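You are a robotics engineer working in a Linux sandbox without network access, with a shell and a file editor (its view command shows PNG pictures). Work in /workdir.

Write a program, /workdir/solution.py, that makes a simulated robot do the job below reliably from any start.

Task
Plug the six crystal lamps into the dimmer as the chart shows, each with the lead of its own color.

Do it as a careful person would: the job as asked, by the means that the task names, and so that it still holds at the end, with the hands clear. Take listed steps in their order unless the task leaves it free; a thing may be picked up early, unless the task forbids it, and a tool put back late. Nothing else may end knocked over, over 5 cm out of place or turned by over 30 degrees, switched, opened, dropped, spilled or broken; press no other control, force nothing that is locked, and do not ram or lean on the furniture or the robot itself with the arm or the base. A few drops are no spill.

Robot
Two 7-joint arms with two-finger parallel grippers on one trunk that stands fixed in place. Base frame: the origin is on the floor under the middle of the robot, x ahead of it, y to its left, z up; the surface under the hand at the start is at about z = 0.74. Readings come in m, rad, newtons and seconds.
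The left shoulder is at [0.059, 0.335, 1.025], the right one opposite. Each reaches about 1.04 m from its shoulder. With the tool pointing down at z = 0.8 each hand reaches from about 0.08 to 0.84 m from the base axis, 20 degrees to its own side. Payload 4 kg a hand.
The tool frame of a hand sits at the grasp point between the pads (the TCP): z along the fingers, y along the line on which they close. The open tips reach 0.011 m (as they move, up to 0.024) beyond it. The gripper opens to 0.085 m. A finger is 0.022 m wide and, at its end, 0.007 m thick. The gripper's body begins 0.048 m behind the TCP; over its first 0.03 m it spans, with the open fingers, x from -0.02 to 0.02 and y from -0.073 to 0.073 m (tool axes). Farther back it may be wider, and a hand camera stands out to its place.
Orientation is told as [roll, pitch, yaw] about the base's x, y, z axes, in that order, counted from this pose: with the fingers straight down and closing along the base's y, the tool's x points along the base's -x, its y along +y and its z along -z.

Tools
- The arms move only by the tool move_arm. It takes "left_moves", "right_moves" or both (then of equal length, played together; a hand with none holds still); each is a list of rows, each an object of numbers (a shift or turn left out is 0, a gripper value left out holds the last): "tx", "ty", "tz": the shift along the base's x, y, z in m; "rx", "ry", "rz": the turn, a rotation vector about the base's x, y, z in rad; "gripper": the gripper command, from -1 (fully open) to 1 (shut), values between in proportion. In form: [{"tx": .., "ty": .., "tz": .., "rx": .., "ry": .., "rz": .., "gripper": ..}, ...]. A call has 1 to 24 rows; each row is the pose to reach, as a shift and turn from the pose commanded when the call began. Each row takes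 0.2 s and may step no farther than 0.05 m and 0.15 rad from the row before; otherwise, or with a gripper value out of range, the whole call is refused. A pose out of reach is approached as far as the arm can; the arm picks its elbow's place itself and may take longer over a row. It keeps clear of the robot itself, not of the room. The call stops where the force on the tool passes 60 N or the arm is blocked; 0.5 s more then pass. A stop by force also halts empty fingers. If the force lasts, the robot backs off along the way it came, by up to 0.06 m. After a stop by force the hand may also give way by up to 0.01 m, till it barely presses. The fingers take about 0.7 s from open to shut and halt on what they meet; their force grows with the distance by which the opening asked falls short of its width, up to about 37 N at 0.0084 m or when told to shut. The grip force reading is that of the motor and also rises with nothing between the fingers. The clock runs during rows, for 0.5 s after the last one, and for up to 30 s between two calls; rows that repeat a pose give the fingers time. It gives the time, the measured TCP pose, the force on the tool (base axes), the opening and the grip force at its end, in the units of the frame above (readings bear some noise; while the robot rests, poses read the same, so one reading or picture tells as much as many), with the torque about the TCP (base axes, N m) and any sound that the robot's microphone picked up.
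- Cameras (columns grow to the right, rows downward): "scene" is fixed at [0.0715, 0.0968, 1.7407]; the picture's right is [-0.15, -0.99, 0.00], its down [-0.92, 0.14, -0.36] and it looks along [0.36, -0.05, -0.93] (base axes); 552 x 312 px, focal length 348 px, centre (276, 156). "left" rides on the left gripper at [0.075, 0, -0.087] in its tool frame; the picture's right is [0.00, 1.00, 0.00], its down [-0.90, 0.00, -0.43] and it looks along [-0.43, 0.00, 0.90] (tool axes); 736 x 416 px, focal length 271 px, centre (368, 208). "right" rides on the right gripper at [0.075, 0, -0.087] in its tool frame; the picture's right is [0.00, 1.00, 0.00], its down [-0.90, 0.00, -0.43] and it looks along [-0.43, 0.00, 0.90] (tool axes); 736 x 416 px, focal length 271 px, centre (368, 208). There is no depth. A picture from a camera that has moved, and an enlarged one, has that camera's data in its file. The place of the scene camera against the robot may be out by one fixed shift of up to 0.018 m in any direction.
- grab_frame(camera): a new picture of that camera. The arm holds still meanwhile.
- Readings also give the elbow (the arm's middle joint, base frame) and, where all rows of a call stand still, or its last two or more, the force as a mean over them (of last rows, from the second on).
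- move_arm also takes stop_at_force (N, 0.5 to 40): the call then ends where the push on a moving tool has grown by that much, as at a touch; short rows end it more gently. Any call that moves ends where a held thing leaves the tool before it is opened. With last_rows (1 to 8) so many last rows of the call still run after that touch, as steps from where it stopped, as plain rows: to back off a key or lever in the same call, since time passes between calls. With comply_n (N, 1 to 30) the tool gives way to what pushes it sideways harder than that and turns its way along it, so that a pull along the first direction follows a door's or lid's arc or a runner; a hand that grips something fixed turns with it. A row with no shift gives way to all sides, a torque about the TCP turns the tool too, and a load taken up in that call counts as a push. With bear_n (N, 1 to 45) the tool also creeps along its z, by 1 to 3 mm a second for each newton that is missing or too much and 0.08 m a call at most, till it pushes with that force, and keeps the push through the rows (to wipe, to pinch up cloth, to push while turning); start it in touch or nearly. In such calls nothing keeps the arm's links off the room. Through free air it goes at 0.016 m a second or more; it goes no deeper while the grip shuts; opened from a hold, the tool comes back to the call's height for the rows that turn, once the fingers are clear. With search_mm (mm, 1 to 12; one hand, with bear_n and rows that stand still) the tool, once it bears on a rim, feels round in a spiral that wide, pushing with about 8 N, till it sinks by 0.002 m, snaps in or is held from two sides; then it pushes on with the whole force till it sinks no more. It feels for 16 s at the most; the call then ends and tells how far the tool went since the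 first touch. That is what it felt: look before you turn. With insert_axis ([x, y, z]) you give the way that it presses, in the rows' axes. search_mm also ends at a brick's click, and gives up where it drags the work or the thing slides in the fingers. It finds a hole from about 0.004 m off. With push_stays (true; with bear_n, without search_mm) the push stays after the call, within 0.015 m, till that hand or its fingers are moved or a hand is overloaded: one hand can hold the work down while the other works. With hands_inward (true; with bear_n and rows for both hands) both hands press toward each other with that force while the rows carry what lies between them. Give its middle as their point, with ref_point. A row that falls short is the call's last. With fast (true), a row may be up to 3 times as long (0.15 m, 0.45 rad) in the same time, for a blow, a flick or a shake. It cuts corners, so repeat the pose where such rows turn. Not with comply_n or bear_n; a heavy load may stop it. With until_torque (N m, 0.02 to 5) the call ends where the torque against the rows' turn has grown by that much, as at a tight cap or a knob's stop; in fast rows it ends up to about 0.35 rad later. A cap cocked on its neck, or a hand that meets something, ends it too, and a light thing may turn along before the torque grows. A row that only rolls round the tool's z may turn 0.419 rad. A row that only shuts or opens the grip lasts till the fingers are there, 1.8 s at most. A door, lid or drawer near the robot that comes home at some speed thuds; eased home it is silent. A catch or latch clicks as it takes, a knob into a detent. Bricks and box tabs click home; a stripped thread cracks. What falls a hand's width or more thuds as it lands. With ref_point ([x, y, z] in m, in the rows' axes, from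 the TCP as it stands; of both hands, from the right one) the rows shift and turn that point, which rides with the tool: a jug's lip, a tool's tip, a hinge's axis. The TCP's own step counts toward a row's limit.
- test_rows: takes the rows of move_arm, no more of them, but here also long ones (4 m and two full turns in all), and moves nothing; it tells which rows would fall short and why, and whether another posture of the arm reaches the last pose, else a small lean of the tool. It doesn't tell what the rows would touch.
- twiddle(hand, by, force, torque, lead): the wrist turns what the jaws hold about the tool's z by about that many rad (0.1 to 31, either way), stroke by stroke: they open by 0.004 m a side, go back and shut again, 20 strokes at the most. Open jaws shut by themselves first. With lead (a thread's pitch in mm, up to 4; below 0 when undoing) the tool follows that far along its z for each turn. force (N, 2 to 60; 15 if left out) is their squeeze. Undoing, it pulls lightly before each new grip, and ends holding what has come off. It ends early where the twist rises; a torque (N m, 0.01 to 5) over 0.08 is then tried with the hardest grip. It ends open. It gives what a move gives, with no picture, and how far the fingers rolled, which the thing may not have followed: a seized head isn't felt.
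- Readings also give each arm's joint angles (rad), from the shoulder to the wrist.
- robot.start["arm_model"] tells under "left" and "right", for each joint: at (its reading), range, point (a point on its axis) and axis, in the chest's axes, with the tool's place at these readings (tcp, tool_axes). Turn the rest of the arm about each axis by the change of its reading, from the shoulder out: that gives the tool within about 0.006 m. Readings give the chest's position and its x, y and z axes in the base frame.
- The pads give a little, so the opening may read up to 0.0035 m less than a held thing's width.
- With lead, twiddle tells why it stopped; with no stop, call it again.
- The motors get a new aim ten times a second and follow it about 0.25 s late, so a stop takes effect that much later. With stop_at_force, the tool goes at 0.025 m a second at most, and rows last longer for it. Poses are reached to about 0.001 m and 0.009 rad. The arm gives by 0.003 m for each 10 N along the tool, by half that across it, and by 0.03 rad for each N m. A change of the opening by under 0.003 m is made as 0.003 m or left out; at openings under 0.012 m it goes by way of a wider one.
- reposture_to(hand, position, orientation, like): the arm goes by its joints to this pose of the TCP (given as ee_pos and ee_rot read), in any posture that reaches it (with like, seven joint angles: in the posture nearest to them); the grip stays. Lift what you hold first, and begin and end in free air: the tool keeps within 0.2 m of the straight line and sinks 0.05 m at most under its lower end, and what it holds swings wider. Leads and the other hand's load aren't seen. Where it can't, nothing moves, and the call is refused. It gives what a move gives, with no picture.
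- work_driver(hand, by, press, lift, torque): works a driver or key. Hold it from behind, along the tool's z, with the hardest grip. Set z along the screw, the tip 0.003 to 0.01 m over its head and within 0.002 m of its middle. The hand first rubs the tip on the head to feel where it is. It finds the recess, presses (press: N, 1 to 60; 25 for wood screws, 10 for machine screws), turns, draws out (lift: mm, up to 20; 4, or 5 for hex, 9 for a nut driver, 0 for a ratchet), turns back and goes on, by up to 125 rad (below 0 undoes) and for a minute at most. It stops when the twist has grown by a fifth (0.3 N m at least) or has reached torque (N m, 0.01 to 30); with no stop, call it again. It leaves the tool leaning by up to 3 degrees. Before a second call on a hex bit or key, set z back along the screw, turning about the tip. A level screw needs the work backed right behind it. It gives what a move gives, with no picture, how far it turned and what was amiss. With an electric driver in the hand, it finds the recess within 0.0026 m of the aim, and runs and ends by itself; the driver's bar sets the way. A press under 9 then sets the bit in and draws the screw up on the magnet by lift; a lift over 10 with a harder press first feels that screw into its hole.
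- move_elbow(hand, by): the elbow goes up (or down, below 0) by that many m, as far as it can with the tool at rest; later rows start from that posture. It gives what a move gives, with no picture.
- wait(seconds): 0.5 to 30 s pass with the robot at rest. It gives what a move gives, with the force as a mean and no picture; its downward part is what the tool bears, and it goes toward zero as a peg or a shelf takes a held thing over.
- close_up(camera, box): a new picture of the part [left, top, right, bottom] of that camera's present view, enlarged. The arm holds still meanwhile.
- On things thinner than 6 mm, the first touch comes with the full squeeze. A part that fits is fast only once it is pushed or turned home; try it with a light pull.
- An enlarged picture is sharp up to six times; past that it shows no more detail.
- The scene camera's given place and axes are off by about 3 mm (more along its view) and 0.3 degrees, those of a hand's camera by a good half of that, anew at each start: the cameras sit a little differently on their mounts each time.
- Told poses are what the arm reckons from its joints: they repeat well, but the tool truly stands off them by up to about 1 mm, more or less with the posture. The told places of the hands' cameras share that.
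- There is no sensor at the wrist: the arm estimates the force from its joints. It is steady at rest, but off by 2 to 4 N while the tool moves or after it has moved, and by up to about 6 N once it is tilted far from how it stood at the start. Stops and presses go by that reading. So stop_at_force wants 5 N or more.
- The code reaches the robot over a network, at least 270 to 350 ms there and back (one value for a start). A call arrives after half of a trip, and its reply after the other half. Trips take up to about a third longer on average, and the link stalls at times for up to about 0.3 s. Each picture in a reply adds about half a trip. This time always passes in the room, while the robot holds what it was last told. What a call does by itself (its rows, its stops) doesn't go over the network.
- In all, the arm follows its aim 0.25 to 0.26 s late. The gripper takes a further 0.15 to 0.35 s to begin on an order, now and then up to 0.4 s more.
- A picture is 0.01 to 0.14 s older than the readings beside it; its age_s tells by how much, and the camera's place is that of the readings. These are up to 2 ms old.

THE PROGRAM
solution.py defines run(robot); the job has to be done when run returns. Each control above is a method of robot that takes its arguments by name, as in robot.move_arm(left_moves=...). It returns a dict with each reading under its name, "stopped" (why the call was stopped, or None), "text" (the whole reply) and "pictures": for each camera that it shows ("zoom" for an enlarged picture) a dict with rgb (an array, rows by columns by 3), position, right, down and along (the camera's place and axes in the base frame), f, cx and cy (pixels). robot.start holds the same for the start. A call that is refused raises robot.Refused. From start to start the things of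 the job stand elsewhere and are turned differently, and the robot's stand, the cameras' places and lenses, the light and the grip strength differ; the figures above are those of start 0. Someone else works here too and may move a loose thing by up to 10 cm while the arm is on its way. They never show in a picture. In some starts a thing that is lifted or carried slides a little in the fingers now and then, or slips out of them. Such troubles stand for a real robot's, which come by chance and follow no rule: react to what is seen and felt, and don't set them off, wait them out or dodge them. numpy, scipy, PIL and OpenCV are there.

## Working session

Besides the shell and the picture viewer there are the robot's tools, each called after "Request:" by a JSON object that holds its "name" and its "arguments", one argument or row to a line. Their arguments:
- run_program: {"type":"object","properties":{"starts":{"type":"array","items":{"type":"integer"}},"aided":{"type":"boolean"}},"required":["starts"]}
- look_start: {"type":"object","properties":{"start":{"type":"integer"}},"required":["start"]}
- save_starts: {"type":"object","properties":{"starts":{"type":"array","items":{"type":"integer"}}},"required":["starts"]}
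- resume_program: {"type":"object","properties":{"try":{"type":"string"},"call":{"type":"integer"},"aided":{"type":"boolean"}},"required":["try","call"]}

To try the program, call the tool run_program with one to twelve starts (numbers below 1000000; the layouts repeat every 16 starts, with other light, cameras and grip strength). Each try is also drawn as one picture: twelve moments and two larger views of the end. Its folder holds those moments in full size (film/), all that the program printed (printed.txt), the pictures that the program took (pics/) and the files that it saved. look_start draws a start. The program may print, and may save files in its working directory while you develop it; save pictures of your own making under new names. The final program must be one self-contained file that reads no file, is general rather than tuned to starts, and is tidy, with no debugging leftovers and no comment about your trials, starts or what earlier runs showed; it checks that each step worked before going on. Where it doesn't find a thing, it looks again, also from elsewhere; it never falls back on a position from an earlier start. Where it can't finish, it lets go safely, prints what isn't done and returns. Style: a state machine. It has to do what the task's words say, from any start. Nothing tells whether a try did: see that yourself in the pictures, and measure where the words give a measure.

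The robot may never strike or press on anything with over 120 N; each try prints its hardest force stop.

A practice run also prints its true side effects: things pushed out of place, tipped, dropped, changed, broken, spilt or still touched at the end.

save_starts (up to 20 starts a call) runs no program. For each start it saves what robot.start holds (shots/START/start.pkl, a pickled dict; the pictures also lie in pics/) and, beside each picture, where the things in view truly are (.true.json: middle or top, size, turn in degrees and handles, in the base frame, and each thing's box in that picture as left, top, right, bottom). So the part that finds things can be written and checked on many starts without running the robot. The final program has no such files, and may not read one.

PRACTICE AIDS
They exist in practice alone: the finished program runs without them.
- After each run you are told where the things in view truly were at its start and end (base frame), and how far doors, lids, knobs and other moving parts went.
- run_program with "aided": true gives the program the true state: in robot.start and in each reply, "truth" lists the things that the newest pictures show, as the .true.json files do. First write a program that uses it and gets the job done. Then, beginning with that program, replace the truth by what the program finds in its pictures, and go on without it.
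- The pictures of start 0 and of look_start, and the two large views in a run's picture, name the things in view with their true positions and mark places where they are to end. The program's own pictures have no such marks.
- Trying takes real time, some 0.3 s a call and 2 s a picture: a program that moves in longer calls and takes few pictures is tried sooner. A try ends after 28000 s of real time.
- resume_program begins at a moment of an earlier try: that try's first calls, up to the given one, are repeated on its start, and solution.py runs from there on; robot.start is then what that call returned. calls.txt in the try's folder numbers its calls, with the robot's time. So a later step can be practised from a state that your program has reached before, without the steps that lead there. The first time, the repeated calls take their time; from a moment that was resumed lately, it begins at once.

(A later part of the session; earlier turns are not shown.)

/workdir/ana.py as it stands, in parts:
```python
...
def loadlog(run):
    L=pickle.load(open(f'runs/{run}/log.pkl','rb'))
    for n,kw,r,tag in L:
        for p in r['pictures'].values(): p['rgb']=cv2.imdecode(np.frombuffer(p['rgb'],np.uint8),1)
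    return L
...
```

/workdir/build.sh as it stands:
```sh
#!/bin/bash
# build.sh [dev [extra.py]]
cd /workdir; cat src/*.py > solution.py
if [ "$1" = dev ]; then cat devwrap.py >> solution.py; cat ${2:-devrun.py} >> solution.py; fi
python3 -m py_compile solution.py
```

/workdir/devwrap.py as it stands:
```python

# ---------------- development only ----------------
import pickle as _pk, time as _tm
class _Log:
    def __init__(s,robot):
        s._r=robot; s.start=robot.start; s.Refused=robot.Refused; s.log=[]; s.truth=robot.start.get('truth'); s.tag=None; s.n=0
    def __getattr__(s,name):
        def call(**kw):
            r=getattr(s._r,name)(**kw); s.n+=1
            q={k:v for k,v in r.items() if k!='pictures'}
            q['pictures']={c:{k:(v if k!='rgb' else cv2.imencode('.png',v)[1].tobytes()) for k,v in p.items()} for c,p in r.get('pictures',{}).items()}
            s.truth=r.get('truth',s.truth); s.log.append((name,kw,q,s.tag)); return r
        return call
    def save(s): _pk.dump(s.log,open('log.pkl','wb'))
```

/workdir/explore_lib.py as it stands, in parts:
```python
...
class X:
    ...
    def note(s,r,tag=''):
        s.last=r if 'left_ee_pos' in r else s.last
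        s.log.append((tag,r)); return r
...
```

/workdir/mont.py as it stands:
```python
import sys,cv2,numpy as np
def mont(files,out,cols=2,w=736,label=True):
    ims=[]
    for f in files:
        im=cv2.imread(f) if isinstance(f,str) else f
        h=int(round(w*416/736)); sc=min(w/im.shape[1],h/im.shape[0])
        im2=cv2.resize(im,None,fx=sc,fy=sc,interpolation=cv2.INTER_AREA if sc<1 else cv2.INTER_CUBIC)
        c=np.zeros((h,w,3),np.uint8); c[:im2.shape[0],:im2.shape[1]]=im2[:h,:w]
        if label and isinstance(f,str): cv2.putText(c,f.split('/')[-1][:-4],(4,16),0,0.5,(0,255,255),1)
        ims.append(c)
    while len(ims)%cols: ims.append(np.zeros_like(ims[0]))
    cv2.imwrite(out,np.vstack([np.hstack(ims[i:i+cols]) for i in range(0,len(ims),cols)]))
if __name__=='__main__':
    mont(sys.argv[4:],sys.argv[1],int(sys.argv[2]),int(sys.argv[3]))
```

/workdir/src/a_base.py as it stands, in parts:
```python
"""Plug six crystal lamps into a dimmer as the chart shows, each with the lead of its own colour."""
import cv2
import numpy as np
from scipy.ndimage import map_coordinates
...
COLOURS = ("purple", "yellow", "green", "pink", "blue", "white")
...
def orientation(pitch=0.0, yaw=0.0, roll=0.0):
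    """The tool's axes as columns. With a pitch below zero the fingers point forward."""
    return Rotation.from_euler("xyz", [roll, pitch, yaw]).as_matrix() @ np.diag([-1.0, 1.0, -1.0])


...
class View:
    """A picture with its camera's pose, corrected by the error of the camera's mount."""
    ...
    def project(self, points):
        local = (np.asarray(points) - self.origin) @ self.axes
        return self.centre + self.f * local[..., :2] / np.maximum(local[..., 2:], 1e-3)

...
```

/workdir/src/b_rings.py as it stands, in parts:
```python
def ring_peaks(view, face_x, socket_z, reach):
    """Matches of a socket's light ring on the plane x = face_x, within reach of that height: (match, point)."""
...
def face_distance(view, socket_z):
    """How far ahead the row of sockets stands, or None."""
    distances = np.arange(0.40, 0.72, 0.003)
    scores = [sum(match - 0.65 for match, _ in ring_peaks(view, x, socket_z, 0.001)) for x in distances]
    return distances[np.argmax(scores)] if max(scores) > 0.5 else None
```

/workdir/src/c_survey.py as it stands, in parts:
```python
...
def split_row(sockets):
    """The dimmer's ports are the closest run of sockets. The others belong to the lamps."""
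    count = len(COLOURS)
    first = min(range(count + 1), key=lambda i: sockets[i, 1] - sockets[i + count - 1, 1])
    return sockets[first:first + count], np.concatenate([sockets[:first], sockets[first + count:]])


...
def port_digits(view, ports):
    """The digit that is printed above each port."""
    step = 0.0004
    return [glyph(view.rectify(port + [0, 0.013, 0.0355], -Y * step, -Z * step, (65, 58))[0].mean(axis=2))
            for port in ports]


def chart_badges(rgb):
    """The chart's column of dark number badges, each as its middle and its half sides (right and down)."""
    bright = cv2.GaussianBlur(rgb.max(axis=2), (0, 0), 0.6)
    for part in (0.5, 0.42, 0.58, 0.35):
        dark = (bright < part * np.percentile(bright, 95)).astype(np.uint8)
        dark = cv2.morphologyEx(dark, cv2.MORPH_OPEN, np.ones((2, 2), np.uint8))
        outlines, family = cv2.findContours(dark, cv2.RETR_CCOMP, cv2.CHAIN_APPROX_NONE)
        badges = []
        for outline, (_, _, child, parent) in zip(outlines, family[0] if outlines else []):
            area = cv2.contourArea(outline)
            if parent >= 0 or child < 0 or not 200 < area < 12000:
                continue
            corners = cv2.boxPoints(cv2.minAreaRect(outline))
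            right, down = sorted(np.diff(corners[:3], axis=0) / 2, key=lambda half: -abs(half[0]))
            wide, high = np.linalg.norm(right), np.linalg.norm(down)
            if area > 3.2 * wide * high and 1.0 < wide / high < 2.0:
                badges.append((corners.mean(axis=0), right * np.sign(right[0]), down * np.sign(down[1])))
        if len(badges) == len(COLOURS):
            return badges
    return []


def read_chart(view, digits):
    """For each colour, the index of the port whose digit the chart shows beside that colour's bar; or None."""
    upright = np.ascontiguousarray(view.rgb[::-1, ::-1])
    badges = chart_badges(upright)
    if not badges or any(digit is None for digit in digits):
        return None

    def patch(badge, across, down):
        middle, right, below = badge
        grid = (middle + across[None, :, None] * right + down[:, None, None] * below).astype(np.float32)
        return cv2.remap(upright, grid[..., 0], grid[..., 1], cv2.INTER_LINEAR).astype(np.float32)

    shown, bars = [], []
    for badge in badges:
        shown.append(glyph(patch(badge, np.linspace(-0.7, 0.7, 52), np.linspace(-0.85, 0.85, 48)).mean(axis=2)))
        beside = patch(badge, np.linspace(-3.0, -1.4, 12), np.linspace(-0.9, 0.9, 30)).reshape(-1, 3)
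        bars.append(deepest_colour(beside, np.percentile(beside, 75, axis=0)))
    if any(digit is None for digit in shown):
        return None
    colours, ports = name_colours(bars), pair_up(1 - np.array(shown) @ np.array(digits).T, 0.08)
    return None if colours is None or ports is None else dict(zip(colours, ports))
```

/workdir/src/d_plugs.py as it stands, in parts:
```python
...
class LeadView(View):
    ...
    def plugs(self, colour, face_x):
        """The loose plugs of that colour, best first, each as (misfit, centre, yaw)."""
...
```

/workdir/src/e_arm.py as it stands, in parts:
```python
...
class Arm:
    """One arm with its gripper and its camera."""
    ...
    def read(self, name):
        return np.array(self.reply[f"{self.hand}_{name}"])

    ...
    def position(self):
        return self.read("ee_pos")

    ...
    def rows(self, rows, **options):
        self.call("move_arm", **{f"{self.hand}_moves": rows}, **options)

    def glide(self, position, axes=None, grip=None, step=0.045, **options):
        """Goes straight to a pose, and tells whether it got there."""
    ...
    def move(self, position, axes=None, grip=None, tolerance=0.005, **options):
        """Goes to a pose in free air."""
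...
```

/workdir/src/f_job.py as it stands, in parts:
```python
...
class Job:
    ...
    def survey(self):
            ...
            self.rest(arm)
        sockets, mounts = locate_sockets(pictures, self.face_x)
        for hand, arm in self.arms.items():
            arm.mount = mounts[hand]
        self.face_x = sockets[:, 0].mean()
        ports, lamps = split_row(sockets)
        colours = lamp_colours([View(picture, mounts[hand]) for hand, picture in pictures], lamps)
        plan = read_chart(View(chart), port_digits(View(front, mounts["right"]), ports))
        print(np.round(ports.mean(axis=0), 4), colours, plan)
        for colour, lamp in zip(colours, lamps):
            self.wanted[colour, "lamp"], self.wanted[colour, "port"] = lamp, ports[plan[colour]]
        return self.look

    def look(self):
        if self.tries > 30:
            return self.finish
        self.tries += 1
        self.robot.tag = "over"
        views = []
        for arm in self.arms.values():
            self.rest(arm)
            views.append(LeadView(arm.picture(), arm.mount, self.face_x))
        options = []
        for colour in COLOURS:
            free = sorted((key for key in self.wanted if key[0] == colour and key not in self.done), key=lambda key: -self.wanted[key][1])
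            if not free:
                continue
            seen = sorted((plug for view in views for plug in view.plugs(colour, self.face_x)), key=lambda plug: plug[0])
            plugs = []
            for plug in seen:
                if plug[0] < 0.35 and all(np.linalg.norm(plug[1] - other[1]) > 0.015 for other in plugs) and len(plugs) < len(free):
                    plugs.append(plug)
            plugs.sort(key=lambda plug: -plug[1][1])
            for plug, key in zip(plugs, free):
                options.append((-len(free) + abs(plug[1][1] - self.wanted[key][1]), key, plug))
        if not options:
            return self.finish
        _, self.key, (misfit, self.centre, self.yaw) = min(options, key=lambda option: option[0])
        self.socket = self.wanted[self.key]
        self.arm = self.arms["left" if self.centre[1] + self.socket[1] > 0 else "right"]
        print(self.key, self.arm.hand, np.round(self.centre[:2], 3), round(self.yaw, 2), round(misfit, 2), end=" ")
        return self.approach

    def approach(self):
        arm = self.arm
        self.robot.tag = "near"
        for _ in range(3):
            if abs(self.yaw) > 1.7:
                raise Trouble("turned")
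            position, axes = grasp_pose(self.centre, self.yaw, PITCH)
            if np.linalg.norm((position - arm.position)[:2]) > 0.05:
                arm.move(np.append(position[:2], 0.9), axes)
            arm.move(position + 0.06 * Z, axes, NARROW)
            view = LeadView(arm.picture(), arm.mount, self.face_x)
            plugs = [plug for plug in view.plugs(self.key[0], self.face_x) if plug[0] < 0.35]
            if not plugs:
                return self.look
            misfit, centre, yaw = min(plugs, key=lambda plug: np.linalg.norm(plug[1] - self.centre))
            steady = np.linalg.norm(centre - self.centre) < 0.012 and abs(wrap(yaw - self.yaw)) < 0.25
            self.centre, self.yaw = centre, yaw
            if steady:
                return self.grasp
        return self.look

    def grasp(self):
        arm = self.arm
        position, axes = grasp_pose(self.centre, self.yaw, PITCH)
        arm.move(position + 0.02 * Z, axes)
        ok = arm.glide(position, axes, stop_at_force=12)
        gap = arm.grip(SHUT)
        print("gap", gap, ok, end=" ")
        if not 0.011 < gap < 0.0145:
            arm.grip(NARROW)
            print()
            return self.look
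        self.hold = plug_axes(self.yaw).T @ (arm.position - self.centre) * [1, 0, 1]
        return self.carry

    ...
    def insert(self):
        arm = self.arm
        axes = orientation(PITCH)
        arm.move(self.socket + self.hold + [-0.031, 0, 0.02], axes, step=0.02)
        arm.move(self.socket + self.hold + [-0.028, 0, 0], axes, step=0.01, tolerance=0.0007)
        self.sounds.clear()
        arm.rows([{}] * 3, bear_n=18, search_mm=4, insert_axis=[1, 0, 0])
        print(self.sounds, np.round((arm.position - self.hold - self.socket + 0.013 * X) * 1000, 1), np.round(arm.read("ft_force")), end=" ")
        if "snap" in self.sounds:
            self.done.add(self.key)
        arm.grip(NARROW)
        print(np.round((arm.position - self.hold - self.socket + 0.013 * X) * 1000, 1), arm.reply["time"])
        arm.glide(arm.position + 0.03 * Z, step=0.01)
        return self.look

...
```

View /workdir/v/a.png

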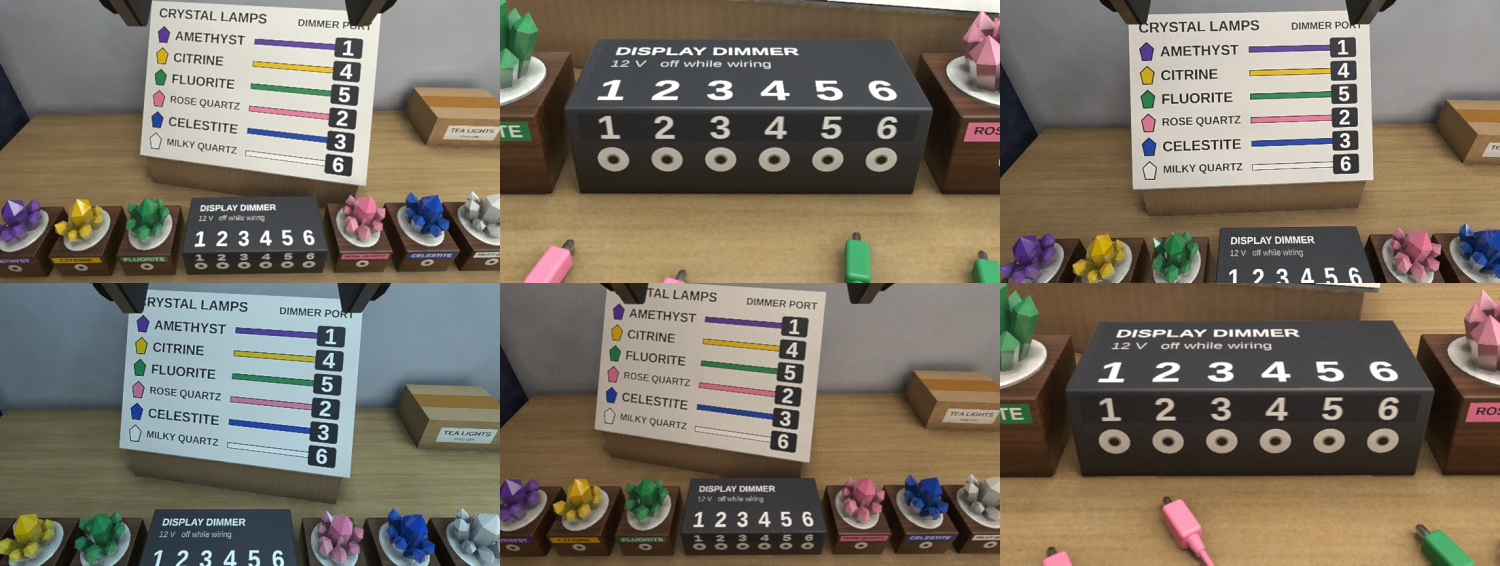

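```bash
cd /workdir && python3 - <<'EOF'
s=open('src/c_survey.py').read()
a=s.index("def chart_badges"); b=s.index("def read_chart")
s=s[:a]+'''def chart_badges(rgb):
    """The chart's column of dark number badges, each as its middle and its half sides (right and down)."""
    bright = cv2.GaussianBlur(rgb.max(axis=2), (0, 0), 0.6)
    for part, gap in itertools.product((0.5, 0.42, 0.58, 0.35, 0.65), (19, 25, 13)):
        dark = (bright < part * np.percentile(bright, 95)).astype(np.uint8)
        solid = cv2.morphologyEx(dark, cv2.MORPH_OPEN, np.ones((4, 4), np.uint8))
        solid = cv2.morphologyEx(solid, cv2.MORPH_CLOSE, np.ones((1, gap), np.uint8))
        solid = cv2.morphologyEx(solid, cv2.MORPH_OPEN, np.ones((3, 11), np.uint8))
        badges = []
        for outline in cv2.findContours(solid, cv2.RETR_LIST, cv2.CHAIN_APPROX_NONE)[0]:
            area = cv2.contourArea(cv2.convexHull(outline))
            if not 300 < area < 6000:
                continue
            corners = cv2.boxPoints(cv2.minAreaRect(outline))
            right, down = sorted(np.diff(corners[:3], axis=0) / 2, key=lambda half: -abs(half[0]))
            wide, high = np.linalg.norm(right), np.linalg.norm(down)
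            if area > 3.2 * wide * high and 1.0 < wide / high < 2.0 and cv2.contourArea(outline) > 0.7 * area:
                badges.append((corners.mean(axis=0), right * np.sign(right[0]), down * np.sign(down[1])))
        for middle, right, down in badges:
            column = [badge for badge in badges if abs(np.linalg.norm(badge[1]) / np.linalg.norm(right) - 1) < 0.25
                      and abs((badge[0] - middle) @ right) < 2 * right @ right]
            if len(column) == len(COLOURS):
                return column
    return []


'''+s[b:]
open('src/c_survey.py','w').write(s)
s=open('src/a_base.py').read()
s=s.replace("import cv2\n","import itertools\n\nimport cv2\n")
open('src/a_base.py','w').write(s)
s=open('src/c_survey.py').read()
s=s.replace("min(range(count + 1), key=","min(range(len(sockets) - count + 1), key=")
open('src/c_survey.py','w').write(s)
EOF
cat > t_chart.py <<'EOF'
import glob,time,pickle,os,sys
exec(''.join(open(f).read() for f in sorted(glob.glob('src/[abcd]_*.py'))))
from ana import *
_pu=pair_up
def pair_up(cost,margin):
    r,c=linear_sum_assignment(cost); m=[]
    for a,b in zip(r,c):
        k=cost.copy();k[a,b]=1e6;m.append(k[linear_sum_assignment(k)].sum()-cost[r,c].sum())
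    print('   margin %.2f worst %.2f'%(min(m),cost[r,c].max()),end=''); return _pu(cost,margin)
for run in sys.argv[1:]:
    L=loadlog(run); Z_=[r['pictures']['zoom'] for n,kw,r,t in L if 'zoom' in r['pictures']]
    v=View(Z_[1]); F=face_distance(v,0.77); ports=np.array(sorted((p for _,p in ring_peaks(v,F,0.77,0.01)),key=lambda p:-p[1]))
    ports=split_row(ports)[0]
    print(run,len(chart_badges(np.ascontiguousarray(Z_[0]['rgb'][::-1,::-1]))),end='')
    r=read_chart(View(Z_[0]),port_digits(v,ports)); print(r and [int(r[c])+1 for c in COLOURS])
EOF
python3 t_chart.py 011_start0 011_start4; python3 - <<'EOF'
import glob
exec(''.join(open(f).read() for f in sorted(glob.glob('/workdir/src/[abcd]_*.py'))))
from ana import *
for run in ['011_start1','011_start3']+[f'009_start{s}' for s in (16,1,2,3,20,5,6,7)]:
    z=[r['pictures']['zoom'] for n,kw,r,t in loadlog(run) if 'zoom' in r['pictures']][0]
    print(run,len(chart_badges(np.ascontiguousarray(z['rgb'][::-1,::-1]))),end='; ')
EOF
```

```text
011_start0 6   margin 1.07 worst 0.12   margin 0.17 worst 0.01[1, 4, 5, 2, 3, 6]
011_start4 6   margin 1.05 worst 0.15   margin 0.15 worst 0.01[1, 4, 5, 2, 3, 6]
011_start1 6; 011_start3 6; 009_start16 6; 009_start1 6; 009_start2 6; 009_start3 6; 009_start20 6; 009_start5 6; 009_start6 6; 009_start7 6; 
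```

```bash
cd /workdir && python3 - <<'EOF'
s=open('src/f_job.py').read()
s=s.replace('''        arm.rows([{}] * 3, bear_n=18, search_mm=4, insert_axis=[1, 0, 0])
        print(self.sounds, np.round((arm.position - self.hold - self.socket + 0.013 * X) * 1000, 1), np.round(arm.read("ft_force")), end=" ")
        if "snap" in self.sounds:
            self.done.add(self.key)
''','''        for force in (15, 25):
            arm.rows([{"tx": 0.002 * (i + 1)} for i in range(18)], stop_at_force=force)
            print(self.sounds, np.round((arm.position - self.hold - self.socket + 0.013 * X) * 1000, 1), np.round(arm.read("ft_force")), end=" ")
            if "snap" in self.sounds:
                break
        self.done.add(self.key)
''')
s=s.replace('''seen = sorted((plug for view in views for plug in view.plugs(colour, self.face_x)), key=lambda plug: plug[0])''','''seen = sorted((plug for view in views for plug in self.loose(view, colour)), key=lambda plug: plug[0])''')
s=s.replace('''plugs = [plug for plug in view.plugs(self.key[0], self.face_x) if plug[0] < 0.35]''','''plugs = self.loose(view, self.key[0])''')
s=s.replace('''    def look(self):
''','''    def loose(self, view, colour):
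        homes = [view.project(self.wanted[key] - 0.015 * X) for key in self.done if key[0] == colour]
        return [plug for plug in view.plugs(colour, self.face_x) if plug[0] < 0.35 and all(
            np.linalg.norm(view.project(plug[1]) - home) > 0.014 * view.f / np.linalg.norm(plug[1] - view.origin) for home in homes)]

    def look(self):
''')
s=s.replace("if self.tries > 30:","if self.tries > 16:").replace("print(np.round(ports.mean(axis=0), 4), colours, plan)","print(np.round(ports.mean(axis=0), 4))")
s=s.replace('''print(self.key, self.arm.hand, np.round(self.centre[:2], 3), round(self.yaw, 2), round(misfit, 2), end=" ")''','''print(self.robot.n, *self.key, self.arm.hand[0], np.round(self.centre[:2], 2), round(self.yaw, 1), round(misfit, 2), end=" ")''')
s=s.replace('''print(np.round((arm.position - self.hold - self.socket + 0.013 * X) * 1000, 1), arm.reply["time"])''','''print()''')
s=s.replace('''print("gap", gap, ok, end=" ")''','''print(round(gap * 1000, 1), "" if ok else "STOP", end=" ")''')
open('src/f_job.py','w').write(s)
EOF
./build.sh dev
```

```text
(no output)
```

Request:
{"name": "run_program", "arguments": {
  "starts": [0,1,4],
  "aided": true
}}

```text
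start 0: the program ran to its end; ended at 375 s after 242 calls; force stops 0; side effects: none; picture: runs/012_start0/film.png
truly, at the start (base frame, m): yellow lead middle [0.375, 0.312, 0.743]; yellow plug middle [0.468, 0.383, 0.746], turned -69.0 degrees; yellow plug middle [0.492, 0.32, 0.746], turned -69.0 degrees; purple lead middle [0.259, 0.116, 0.741]; purple plug middle [0.377, 0.117, 0.747], turned -106.0 degrees; purple plug middle [0.358, 0.052, 0.746], turned -106.0 degrees; pink lead middle [0.365, 0.099, 0.743]; pink plug middle [0.483, 0.097, 0.746], turned -107.0 degrees; pink plug middle [0.462, 0.032, 0.746], turned -108.0 degrees; green lead middle [0.37, -0.08, 0.743]; green plug middle [0.474, -0.135, 0.746], turned -101.0 degrees; green plug middle [0.488, -0.068, 0.746], turned -101.0 degrees; white lead middle [0.273, -0.199, 0.742]; white plug middle [0.39, -0.203, 0.746], turned -75.0 degrees; white plug middle [0.373, -0.138, 0.746], turned -75.0 degrees; blue lead middle [0.377, -0.352, 0.743]
truly, at the end (base frame, m): yellow lead middle [0.409, 0.264, 0.745]; yellow plug middle [0.526, 0.257, 0.764], turned -95.0 degrees; yellow plug middle [0.493, 0.319, 0.746], turned -53.0 degrees; purple lead middle [0.429, 0.243, 0.749]; purple plug middle [0.527, 0.355, 0.769], turned -90.0 degrees; purple plug middle [0.505, 0.086, 0.746], turned -141.0 degrees; pink lead middle [0.425, -0.085, 0.748]; pink plug middle [0.515, 0.044, 0.746], turned -53.0 degrees; pink plug middle [0.533, -0.175, 0.769], turned -90.0 degrees; green lead middle [0.422, -0.133, 0.744]; green plug middle [0.522, -0.062, 0.746], turned -52.0 degrees; green plug middle [0.492, -0.065, 0.746], turned -70.0 degrees; white lead middle [0.444, -0.227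, 0.75]; white plug middle [0.526, -0.371, 0.764], turned -100.0 degrees; white plug middle [0.534, -0.093, 0.77], turned -90.0 degrees; blue lead middle [0.392, -0.283, 0.744]
[ 0.5468 -0.0096  0.7685]
41 purple port l [0.36 0.06] -0.2 0.07 12.9  [] [-10.2  -0.1   0.2] [-1. -1. -2.] [] [-9.4 -0.6  0.4] [-0. -0. -0.] 
62 white port r [ 0.37 -0.14] 0.3 0.09 12.9  [] [-8.4  0.2  1.3] [-3.  1.  1.] ['snap'] [-1.1  0.1  1.2] [-5.  0.  3.] 
83 pink port l [0.48 0.1 ] -0.3 0.06 13.3  [] [-10.7  -0.4   0.2] [ 1.  2. -1.] [] [-9.8 -0.2  0.6] [ 2.  2. -0.] 
105 blue lamp r [ 0.49 -0.34] 0.4 0.05 12.9  [] [-10.3  -0.1   0.1] [-1.  1.  1.] [] [-9.6 -0.1  0.6] [-2. -0.  1.] 
125 green port r [ 0.47 -0.14] -0.2 0.09 12.9  [] [-10.4  -0.2   0.3] [-1.  1.  2.] [] [-9.9 -0.1  0.7] [-1. -0.  2.] 
146 yellow lamp l [0.47 0.38] 0.4 0.08 12.9  [] [-11.1  -0.3  -0.1] [ 1.  0. -1.] [] [-10.2  -0.4  -0.2] [ 1. -0. -1.] 
169 white lamp r [ 0.4  -0.21] -1.1 0.12 12.9  [] [-9.8 -0.   0.4] [-0. -1.  1.] [] [-8.8  0.3  0.9] [-1. -0.  2.] 
190 pink lamp r [0.53 0.04] -0.4 0.06 13.3  ['snap'] [-1.5  0.3  0.1] [-1. -0.  0.] 
215 purple lamp l [0.4  0.15] 1.0 0.08 12.9  [] [-9.7 -0.2  0.7] [ 0. -1. -2.] [] [-7.6 -0.5  0.8] [ 2. -4. -0.] 
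236 green lamp l [ 0.49 -0.07] -3.1 0.26 trouble turned
240 green lamp l [ 0.49 -0.07] -3.1 0.25 trouble turned
not done: [('yellow', 'port'), ('green', 'lamp'), ('blue', 'port')]

start 1: the program crashed; ended at 59 s after 37 calls; force stops 0; side effects: none; picture: runs/012_start1/film.png
truly, at the start (base frame, m): yellow lead middle [0.332, 0.317, 0.743]; yellow plug middle [0.45, 0.308, 0.746], turned -111.0 degrees; yellow plug middle [0.425, 0.244, 0.746], turned -111.0 degrees; purple lead middle [0.286, 0.19, 0.743]; purple plug middle [0.403, 0.178, 0.746], turned -112.0 degrees; purple plug middle [0.377, 0.115, 0.746], turned -112.0 degrees; pink lead middle [0.265, -0.059, 0.744]; pink plug middle [0.383, -0.057, 0.746], turned -105.0 degrees; pink plug middle [0.363, -0.127, 0.747], turned -107.0 degrees; green lead middle [0.333, -0.134, 0.743]; green plug middle [0.446, -0.18, 0.746], turned -96.0 degrees; green plug middle [0.443, -0.111, 0.746], turned -104.0 degrees; white lead middle [0.295, -0.285, 0.743]; white plug middle [0.409, -0.315, 0.746], turned -88.0 degrees; white plug middle [0.407, -0.247, 0.746], turned -88.0 degrees; blue lead middle [0.302, -0.442, 0.743]
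truly, at the end (base frame, m): yellow lead middle [0.332, 0.317, 0.743]; yellow plug middle [0.45, 0.308, 0.746], turned -111.0 degrees; yellow plug middle [0.425, 0.244, 0.746], turned -111.0 degrees; purple lead middle [0.286, 0.19, 0.743]; purple plug middle [0.403, 0.178, 0.746], turned -112.0 degrees; purple plug middle [0.377, 0.115, 0.746], turned -112.0 degrees; pink lead middle [0.265, -0.059, 0.744]; pink plug middle [0.383, -0.057, 0.746], turned -105.0 degrees; pink plug middle [0.363, -0.127, 0.747], turned -107.0 degrees; green lead middle [0.333, -0.134, 0.743]; green plug middle [0.446, -0.18, 0.746], turned -96.0 degrees; green plug middle [0.443, -0.111, 0.746], turned -104.0 degrees; white lead middle [0.295, -0.285, 0.743]; white plug middle [0.409, -0.315, 0.746], turned -88.0 degrees; white plug middle [0.407, -0.247, 0.746], turned -88.0 degrees; blue lead middle [0.302, -0.442, 0.743]
Traceback (most recent call last):
  File "solution.py", line 680, in run
    try: job.run()
         ~~~~~~~^^
  File "solution.py", line 511, in run
    state = state()
  File "solution.py", line 544, in survey
    sockets, mounts = locate_sockets(pictures, self.face_x)
    ^^^^^^^^^^^^^^^
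TypeError: cannot unpack non-iterable NoneType object

start 4: the program ran to its end; ended at 471 s after 291 calls; force stops 0; side effects: none; picture: runs/012_start4/film.png
truly, at the start (base frame, m): yellow lead middle [0.285, 0.327, 0.743]; yellow plug middle [0.403, 0.335, 0.746], turned -103.0 degrees; yellow plug middle [0.388, 0.269, 0.746], turned -103.0 degrees; purple lead middle [0.374, 0.209, 0.743]; purple plug middle [0.48, 0.26, 0.746], turned -81.0 degrees; purple plug middle [0.491, 0.193, 0.746], turned -81.0 degrees; pink lead middle [0.39, -0.002, 0.743]; pink plug middle [0.468, 0.087, 0.746], turned -58.0 degrees; pink plug middle [0.504, 0.029, 0.746], turned -58.0 degrees; green lead middle [0.365, -0.13, 0.743]; green plug middle [0.481, -0.113, 0.746], turned -65.0 degrees; green plug middle [0.453, -0.051, 0.746], turned -65.0 degrees; white lead middle [0.361, -0.187, 0.744]; white plug middle [0.476, -0.219, 0.746], turned -87.0 degrees; white plug middle [0.473, -0.151, 0.747], turned -89.0 degrees; blue lead middle [0.333, -0.329, 0.743]
truly, at the end (base frame, m): yellow lead middle [0.451, 0.125, 0.758]; yellow plug middle [0.533, 0.255, 0.77], turned -90.0 degrees; yellow plug middle [0.534, -0.026, 0.77], turned -90.0 degrees; purple lead middle [0.45, 0.204, 0.752]; purple plug middle [0.533, 0.355, 0.77], turned -89.0 degrees; purple plug middle [0.525, 0.087, 0.746], turned -76.0 degrees; pink lead middle [0.431, -0.05, 0.751]; pink plug middle [0.533, 0.04, 0.77], turned -91.0 degrees; pink plug middle [0.522, -0.168, 0.751], turned -106.0 degrees; green lead middle [0.434, 0.047, 0.753]; green plug middle [0.534, -0.059, 0.77], turned -90.0 degrees; green plug middle [0.534, 0.155, 0.77], turned -89.0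 degrees; white lead middle [0.445, -0.228, 0.754]; white plug middle [0.528, -0.373, 0.77], turned -95.0 degrees; white plug middle [0.534, -0.092, 0.77], turned -90.0 degrees; blue lead middle [0.393, -0.27, 0.746]
[ 0.5465 -0.0098  0.7697]
41 pink port l [0.47 0.09] 0.5 0.08 13.3  [] [-3.3  0.1  0.1] [ 6.  1. -4.] ['snap'] [-0.6  0.2 -0.2] [-2.  1.  1.] 
63 green port r [ 0.48 -0.11] 0.5 0.09 12.7  ['snap'] [-1.  -0.6  0.3] [-0. -1. -1.] 
85 white port r [ 0.47 -0.15] 0.2 0.08 13.3  ['snap'] [-0.5 -0.4  0.2] [-0. -2. -2.] 
106 yellow lamp l [0.4  0.33] -0.2 0.12 13.3  ['snap'] [-0.6  0.3  0.4] [-3. -1.  2.] 
126 blue lamp r [ 0.45 -0.36] 0.1 0.05 12.7  [] [-10.1  -0.3  -1.1] [-3. -2. -0.] [] [-8.9 -0.5 -0.2] [-2. -2. -2.] 
147 purple lamp l [0.48 0.26] 0.1 0.29 13.3  trouble the left arm was stopped
160 purple lamp l [0.48 0.28] -0.3 0.1 12.7  [] [-8.5 -0.1 -0.1] [-1. -1. -0.] ['snap'] [-0.1  0.  -0.2] [-2.  1.  1.] 
182 purple port l [0.49 0.19] -0.1 0.06 12.7  [] [-9.2  0.5 -0.4] [-3.  0.  1.] [] [-8.4  0.1  0.4] [-1.  0. -0.] 
205 white lamp r [ 0.48 -0.22] -0.1 0.09 12.7  [] [-8.9  0.1 -0.2] [ 1. -1. -2.] [] [-7.2 -0.4  0.7] [ 2. -2. -1.] 
228 green lamp l [ 0.45 -0.05] -0.3 0.12 12.7  ['snap'] [-0.8  0.4  0.5] [-2.  0.  1.] 
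249 pink lamp r [0.51 0.03] 0.7 0.09 13.3  [] [7.3 0.7 1. ] [-1. -2.  2.] [] [7.4 0.5 1. ] [-1. -1.  1.] 
273 yellow port l [0.41 0.22] -1.3 0.07 12.7  ['snap'] [-1.   0.3  0.5] [-1.  0.  1.] 
not done: [('blue', 'port')]
```

```bash
cd /workdir && cat > t_held.py <<'EOF'
import sys
from ana import *
from mont import mont
np.set_printoptions(precision=1,suppress=True,linewidth=200)
ims=[]
for run in sys.argv[1:]:
    L=loadlog(run); last=None
    for i,(n,kw,r,tag) in enumerate(L):
        if 'left_ee_pos' in r: last=r
        if 'zoom' in r['pictures'] and tag=='held':
            h=kw['camera']; P=np.array(last[h+'_ee_pos']); T=[t for t in r['truth'] if 'plug' in t['name'] and np.linalg.norm(t['centre']-P)<0.04]
            snap=[k for k in range(i,min(i+6,len(L))) if 'snap' in str(L[k][2].get('heard'))]
            print(run,i,h[0],[(t['name'][:-5],(np.array(t['centre'])-P)*1000,t['yaw'],t['tilt']) for t in T],last[h+'_ee_rot'],'SNAP' if snap else '')
            im=r['pictures']['zoom']['rgb'][:,130:606,::-1].copy(); cv2.putText(im,f'{i} '+(str(T[0]['tilt']) if T else '')+(' ok' if snap else ''),(5,40),0,1.3,(0,255,255),2); ims.append(cv2.resize(im,(238,208),interpolation=cv2.INTER_AREA))
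while len(ims)%6: ims.append(ims[0]*0)
cv2.imwrite('v/a.png',np.vstack([np.hstack(ims[i:i+6]) for i in range(0,len(ims),6)]))
EOF
python3 t_held.py 012_start0 012_start4
```

```text
012_start0 50 l [('purple', array([  9.2,  -0.3, -22.9]), -90.0, 90)] [0.002, -0.154, 0.004] 
012_start0 71 r [('white', array([  8.7,  -0.9, -22.4]), -90.0, 90)] [0.0, -0.154, 0.002] SNAP
012_start0 92 l [('pink', array([ 10.6,   0.5, -22.6]), -90.0, 90)] [0.004, -0.148, -0.003] 
012_start0 113 r [] [0.002, -0.148, 0.003] 
012_start0 134 r [('green', array([ 10. ,  -0.4, -22.4]), -90.0, 90)] [0.0, -0.15, -0.002] 
012_start0 155 l [('yellow', array([ 11. ,   0.3, -23.7]), -90.0, 90)] [-0.004, -0.156, 0.002] 
012_start0 178 r [('white', array([  8.2,  -1.1, -24.5]), -90.0, 90)] [0.007, -0.147, -0.002] 
012_start0 202 r [('pink', array([  9. ,  -0.2, -23.2]), -90.0, 93)] [0.003, -0.147, 0.002] SNAP
012_start0 224 l [('purple', array([ 10.1,  -0.2, -22.6]), -90.0, 91)] [-0.004, -0.157, -0.002] 
012_start4 50 l [('pink', array([  8.2,   0.4, -22.6]), -90.0, 90)] [0.0, -0.15, -0.005] SNAP
012_start4 72 r [('green', array([  9.6,   0.4, -23.5]), -90.0, 90)] [0.002, -0.152, 0.002] SNAP
012_start4 94 r [('white', array([  8.4,   0.3, -23.7]), -90.0, 90)] [-0.002, -0.154, -0.004] SNAP
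012_start4 115 l [('yellow', array([  8.6,   0.1, -23.3]), -90.0, 90)] [-0.002, -0.152, -0.002] SNAP
012_start4 135 r [] [-0.004, -0.145, -0.007] 
012_start4 168 l [('purple', array([  9.9,   0.6, -23.3]), -90.0, 90)] [0.0, -0.147, -0.002] 
012_start4 191 l [('purple', array([  9.2,   0.3, -22.9]), -90.0, 90)] [-0.002, -0.152, -0.003] 
012_start4 214 r [('white', array([  9.2,   0.2, -23.3]), -91.0, 90)] [0.0, -0.15, -0.007] 
012_start4 237 l [('green', array([  9.2,   0.3, -22.2]), -90.0, 89)] [-0.002, -0.141, -0.004] SNAP
012_start4 259 r [('pink', array([  8. ,  -0.6, -31.4]), -91.0, 56)] [0.002, -0.152, 0.002] 
012_start4 282 l [('yellow', array([  9. ,  -0.9, -23.8]), -91.0, 90)] [0.007, -0.15, -0.002] SNAP
```

View /workdir/v/a.png

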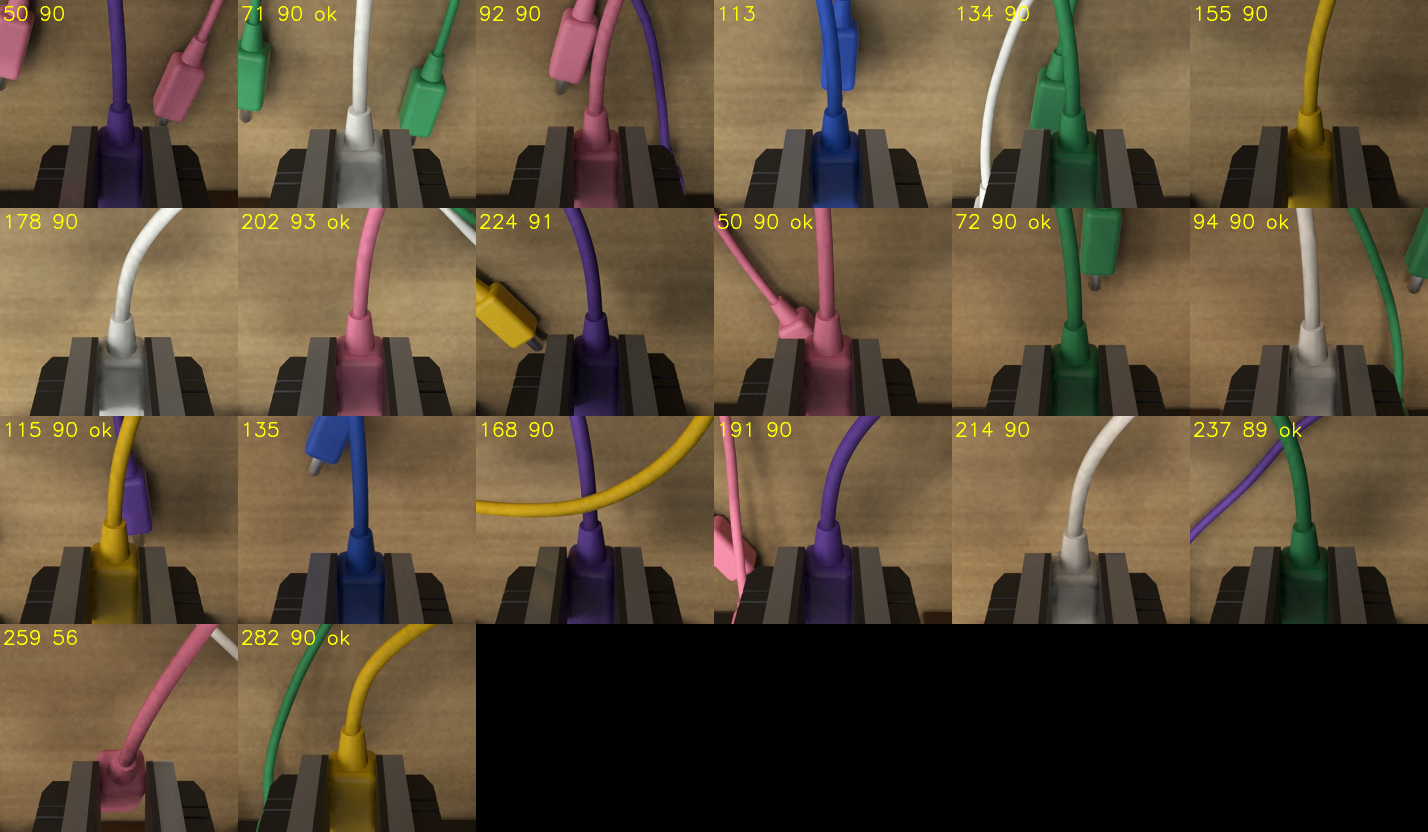

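```bash
cd /workdir && cat > t.py <<'EOF'
from ana import *
for run,rng in (('012_start0',list(range(52,58))+list(range(73,77))),('012_start4',range(53,57))):
    L=loadlog(run)
    for i in rng:
        n,kw,r,tag=L[i]
        if n!='move_arm': continue
        h=list(kw)[0][:-6]
        print(i,{k:v for k,v in kw.items() if 'moves' not in k},r[h+'_ee_pos'],r[h+'_ee_rot'],r[h+'_ft_force'],r['time'],r['stopped'],[l for l in r['text'].split('\n') if not l.startswith(('left_','right_','time','chest'))])
EOF
python3 t.py; sed -n 1,12p runs/007_start0/printed.txt | cut -c1-160
```

```text
52 {} [0.5111, 0.0728, 0.7922] [-0.003, -0.15, -0.003] [2.8, 0.1, -1.5] 80.6 None ["left joints allow a turn about the tool's z of: [3.491, -3.491]"]
53 {'stop_at_force': 15} [0.516, 0.0727, 0.7919] [0.0, -0.14, -0.002] [-1.2, -0.6, -2.2] 83.0 stopped in row 8 (left hand): the force on the tool changed by as much as was asked; the commanded pose now lies on the row's line, as far along as the tool got ["left joints allow a turn about the tool's z of: [3.491, -3.491]", "stopped in row 8 (left hand): the force on the tool changed by as much as was asked; the commanded pose now lies on the row's line, as far along as the tool got"]
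54 {'stop_at_force': 25} [0.5168, 0.0722, 0.7921] [0.004, -0.121, 0.0] [-0.3, -0.5, -0.5] 85.5 stopped in row 9 (left hand): the force on the tool changed by as much as was asked; the commanded pose now lies on the row's line, as far along as the tool got ["left joints allow a turn about the tool's z of: [3.491, -3.491]", "stopped in row 9 (left hand): the force on the tool changed by as much as was asked; the commanded pose now lies on the row's line, as far along as the tool got"]
55 {} [0.5168, 0.0723, 0.7921] [0.004, -0.121, 0.0] [0.8, -0.9, -0.9] 87.0 None ["left joints allow a turn about the tool's z of: [3.491, -3.491]"]
56 {} [0.5171, 0.072, 0.8222] [0.002, -0.121, -0.002] [2.1, -0.4, -2.0] 88.6 None ["left joints allow a turn about the tool's z of: [3.491, -3.491]"]
57 {} [0.5167, 0.072, 0.8803] [0.002, -0.121, -0.002] [2.2, 0.7, -1.5] 89.8 None ["left joints allow a turn about the tool's z of: [3.491, -3.491]"]
73 {} [0.511, -0.0923, 0.7915] [0.0, -0.149, 0.002] [-0.2, 0.4, 1.6] 114.1 None ["right joints allow a turn about the tool's z of: [6.283, -1.396]"]
74 {'stop_at_force': 15} [0.5179, -0.0919, 0.7927] [-0.007, -0.145, -0.004] [-3.4, 0.8, 1.3] 116.6 stopped in row 8 (right hand): the force on the tool changed by as much as was asked; the commanded pose now lies on the row's line, as far along as the tool got ["right joints allow a turn about the tool's z of: [6.283, -1.396]", "stopped in row 8 (right hand): the force on the tool changed by as much as was asked; the commanded pose now lies on the row's line, as far along as the tool got"]
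75 {'stop_at_force': 25} [0.5252, -0.092, 0.7926] [0.002, -0.14, 0.002] [-5.2, 0.4, 2.8] 119.9 stopped in row 12 (right hand): the force on the tool changed by as much as was asked; the commanded pose now lies on the row's line, as far along as the tool got ["right joints allow a turn about the tool's z of: [6.283, -1.396]", 'heard: snap', "stopped in row 12 (right hand): the force on the tool changed by as much as was asked; the commanded pose now lies on the row's line, as far along as the tool got"]
76 {} [0.5259, -0.092, 0.7921] [0.0, -0.148, -0.005] [-0.8, 1.2, 0.4] 121.3 None ["right joints allow a turn about the tool's z of: [6.283, -1.396]"]
53 {} [0.511, 0.0391, 0.7926] [-0.004, -0.154, -0.002] [-0.3, -1.4, -0.8] 84.2 None ["left joints allow a turn about the tool's z of: [3.491, -3.316]"]
54 {'stop_at_force': 15} [0.5227, 0.0398, 0.7928] [-0.002, -0.154, 0.003] [6.1, 0.6, -3.8] 86.8 stopped in row 9 (left hand): the force on the tool changed by as much as was asked; the commanded pose now lies on the row's line, as far along as the tool got ["left joints allow a turn about the tool's z of: [3.491, -3.316]", "stopped in row 9 (left hand): the force on the tool changed by as much as was asked; the commanded pose now lies on the row's line, as far along as the tool got"]
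55 {'stop_at_force': 25} [0.5254, 0.0399, 0.7925] [0.002, -0.145, -0.002] [-2.1, 1.4, 1.3] 90.0 stopped in row 12 (left hand): the force on the tool changed by as much as was asked; the commanded pose now lies on the row's line, as far along as the tool got ["left joints allow a turn about the tool's z of: [3.491, -3.316]", 'heard: snap', "stopped in row 12 (left hand): the force on the tool changed by as much as was asked; the commanded pose now lies on the row's line, as far along as the tool got"]
56 {} [0.5261, 0.0392, 0.7925] [0.002, -0.155, 0.0] [-0.1, -0.4, 1.5] 91.5 None ["left joints allow a turn about the tool's z of: [3.491, -3.316]"]
(0, 0, 0, 0) [18.8 -0.2  0.8] [-19.5, 0.6, 6.4] [0.534, 0.255, 0.77] ['heard: snap'] 21.4 
(1, 0, 0, 0) [18.8  0.   0.1] [-19.9, -0.3, 5.7] [0.534, 0.255, 0.77] ['heard: snap'] 28.7 
(2, 0, 0, 0) [19.   0.   0.2] [-20.8, 0.2, 6.2] [0.534, 0.255, 0.77] ['heard: snap'] 36.0 
(3, 0, 0, 0) [18.9  0.4  0. ] [-20.6, -1.3, 6.9] [0.534, 0.255, 0.77] ['heard: snap'] 43.3 
(-1, 0, 0, 0) [18.9 -0.1  0.2] [-19.4, 0.8, 8.8] [0.534, 0.255, 0.77] ['heard: snap'] 50.8 
(-2, 0, 0, 0) [19.1 -0.3  0.2] [-17.4, 3.0, 7.5] [0.534, 0.255, 0.77] ['heard: snap'] 58.1 
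(0, 1, 0, 0) [18.9  0.   0.2] [-19.4, 0.5, 4.3] [0.534, 0.255, 0.77] ['heard: snap'] 65.5 
(0, 2, 0, 0) [19.2 -0.1  0.1] [-16.6, 1.0, 2.5] [0.534, 0.255, 0.77] ['heard: snap'] 72.8 
(0, -1, 0, 0) [20.3 -0.1 -1.7] [-15.4, 1.3, 4.2] [0.533, 0.255, 0.769] ['heard: snap'] 80.2 
(0, -2, 0, 0) [20.3 -0.1 -1.7] [-15.8, 1.2, 6.9] [0.533, 0.255, 0.769] ['heard: snap'] 87.5 
(0, 0, 4, 0) [18.5 -2.1 -1.5] [-18.1, 0.2, 3.0] [0.532, 0.254, 0.769] [] 94.8 
(0, 0, 8, 0) [16.7 -4.3 -0.7] [-23.2, -0.1, 5.9] [0.53, 0.252, 0.77] [] 102.1 
```

```bash
cd /workdir && cat > exp.py <<'EOF'
def run(robot):
    np.set_printoptions(precision=1,suppress=True,linewidth=200)
    S=[]; arm=Arm(robot,'left',S); P0=np.array([0.5111,0.0728,0.7922]); R=orientation(-0.15)
    arm.rows([{}])
    out=[]
    for i in range(14):
        arm.rows([{'tx':0.002},{'tx':0.002},{'tx':0.002}]); out.append('%.1f:%.0f,%.0f,%.0f'%((arm.position[0]-P0[0])*1000,*arm.read('ft_force')))
        if 'snap' in S: break
    print(out,S)
    def back():
        arm.glide(np.array([P0[0]-0.012,*arm.position[1:]]),step=0.004)
    back()
    for dz in (-2,-1,0,1,2,3):
        out=[]
        for dy in (-2,-1,0,1,2):
            S.clear(); arm.move(P0+np.array([0,dy,dz])/1000,R,tolerance=0.0005); p=arm.position
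            arm.rows([{"tx": 0.002 * (i + 1)} for i in range(18)], stop_at_force=20)
            out.append('(%.1f %.1f) %4.1f%s'%(*((p-P0)[1:]*1000),(arm.position[0]-P0[0])*1000,'*' if 'snap' in S else ' ')); back()
        print(' | '.join(out))
    r=robot.grab_frame(camera='left'); print([(t['centre']-arm.position,t['tilt']) for t in r['truth'] if t['name']=='purple plug'][-1][0]*1000)
EOF
./build.sh dev exp.py; grep -n "" runs/012_start0/calls.txt | sed -n 52,56p | cut -c1-120
```

```text
52:52 79.4 s move_arm
53:53 80.6 s move_arm
54:54 83.0 s move_arm
55:55 85.5 s move_arm
56:56 87.0 s move_arm
```

Request:
{"name": "resume_program", "arguments": {
  "try": "012_start0",
  "call": 53,
  "aided": true
}}

```text
start 0: the program ran to its end; ended at 342 s after 154 calls; force stops 0; side effects: purple lead b is still touched; picture: runs/013_start0/film.png
truly, at the start (base frame, m): yellow lead middle [0.375, 0.312, 0.743]; yellow plug middle [0.468, 0.383, 0.746], turned -69.0 degrees; yellow plug middle [0.492, 0.32, 0.746], turned -69.0 degrees; purple lead middle [0.259, 0.116, 0.741]; purple plug middle [0.377, 0.117, 0.747], turned -106.0 degrees; purple plug middle [0.358, 0.052, 0.746], turned -106.0 degrees; pink lead middle [0.365, 0.099, 0.743]; pink plug middle [0.483, 0.097, 0.746], turned -107.0 degrees; pink plug middle [0.462, 0.032, 0.746], turned -108.0 degrees; green lead middle [0.37, -0.08, 0.743]; green plug middle [0.474, -0.135, 0.746], turned -101.0 degrees; green plug middle [0.488, -0.068, 0.746], turned -101.0 degrees; white lead middle [0.273, -0.199, 0.742]; white plug middle [0.39, -0.203, 0.746], turned -75.0 degrees; white plug middle [0.373, -0.138, 0.746], turned -75.0 degrees; blue lead middle [0.377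, -0.352, 0.743]
truly, at the end (base frame, m): yellow lead middle [0.375, 0.312, 0.743]; yellow plug middle [0.468, 0.383, 0.746], turned -69.0 degrees; yellow plug middle [0.492, 0.32, 0.746], turned -69.0 degrees; purple lead middle [0.364, 0.041, 0.749]; purple plug middle [0.389, 0.117, 0.747], turned -75.0 degrees; purple plug middle [0.507, 0.075, 0.773], turned -90.0 degrees; pink lead middle [0.365, 0.1, 0.743]; pink plug middle [0.483, 0.097, 0.746], turned -109.0 degrees; pink plug middle [0.462, 0.032, 0.746], turned -108.0 degrees; green lead middle [0.37, -0.08, 0.743]; green plug middle [0.474, -0.135, 0.746], turned -101.0 degrees; green plug middle [0.488, -0.068, 0.746], turned -101.0 degrees; white lead middle [0.273, -0.199, 0.742]; white plug middle [0.39, -0.203, 0.746], turned -75.0 degrees; white plug middle [0.373, -0.138, 0.746], turned -75.0 degrees; blue lead middle [0.377, -0.352, 0.743]
['2.0:1,-0,-1', '3.9:2,-0,-2', '4.8:-1,-0,-1', '4.9:-4,-0,1', '5.1:-8,0,2', '5.2:-11,0,4', '5.3:-15,1,5', '5.2:-19,2,6', '5.3:-20,3,7', '5.4:-23,2,8', '6.0:-26,3,8', '6.7:-27,4,7', '6.9:-27,4,8', '7.2:-27,4,8'] []
(-1.8 -1.8)  6.9  | (-0.9 -1.9)  7.1  | (0.2 -2.3)  7.2  | (0.8 -2.5)  6.7  | (1.8 -2.1)  7.5 
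(-1.7 -2.1)  7.5  | (-1.1 -1.2) 10.5  | (-0.2 -1.5) 10.3  | (0.8 -0.4) 10.8  | (1.7 -1.3) 10.1 
(-1.7 0.0) 10.7  | (-0.8 -0.2) 10.9  | (0.3 0.4) 10.5  | (0.9 -0.5) 10.7  | (1.6 0.2) 10.9 
(-1.9 1.2) 11.1  | (-1.2 1.1) 10.8  | (-0.4 1.0) 11.3  | (1.1 0.6) 10.9  | (2.5 -0.6) 11.0 
(-1.5 1.8) 11.5  | (-0.8 1.7) 11.3  | (0.1 2.5) 11.7  | (0.3 1.0) 11.3  | (1.9 1.7) 11.9 
(-2.1 3.6)  5.9  | (-0.6 3.2)  6.1  | (0.3 2.9) 12.0  | (1.1 2.7)  6.3  | (2.0 2.9)  6.2 
[  7.2   0.9 -22.4]
```

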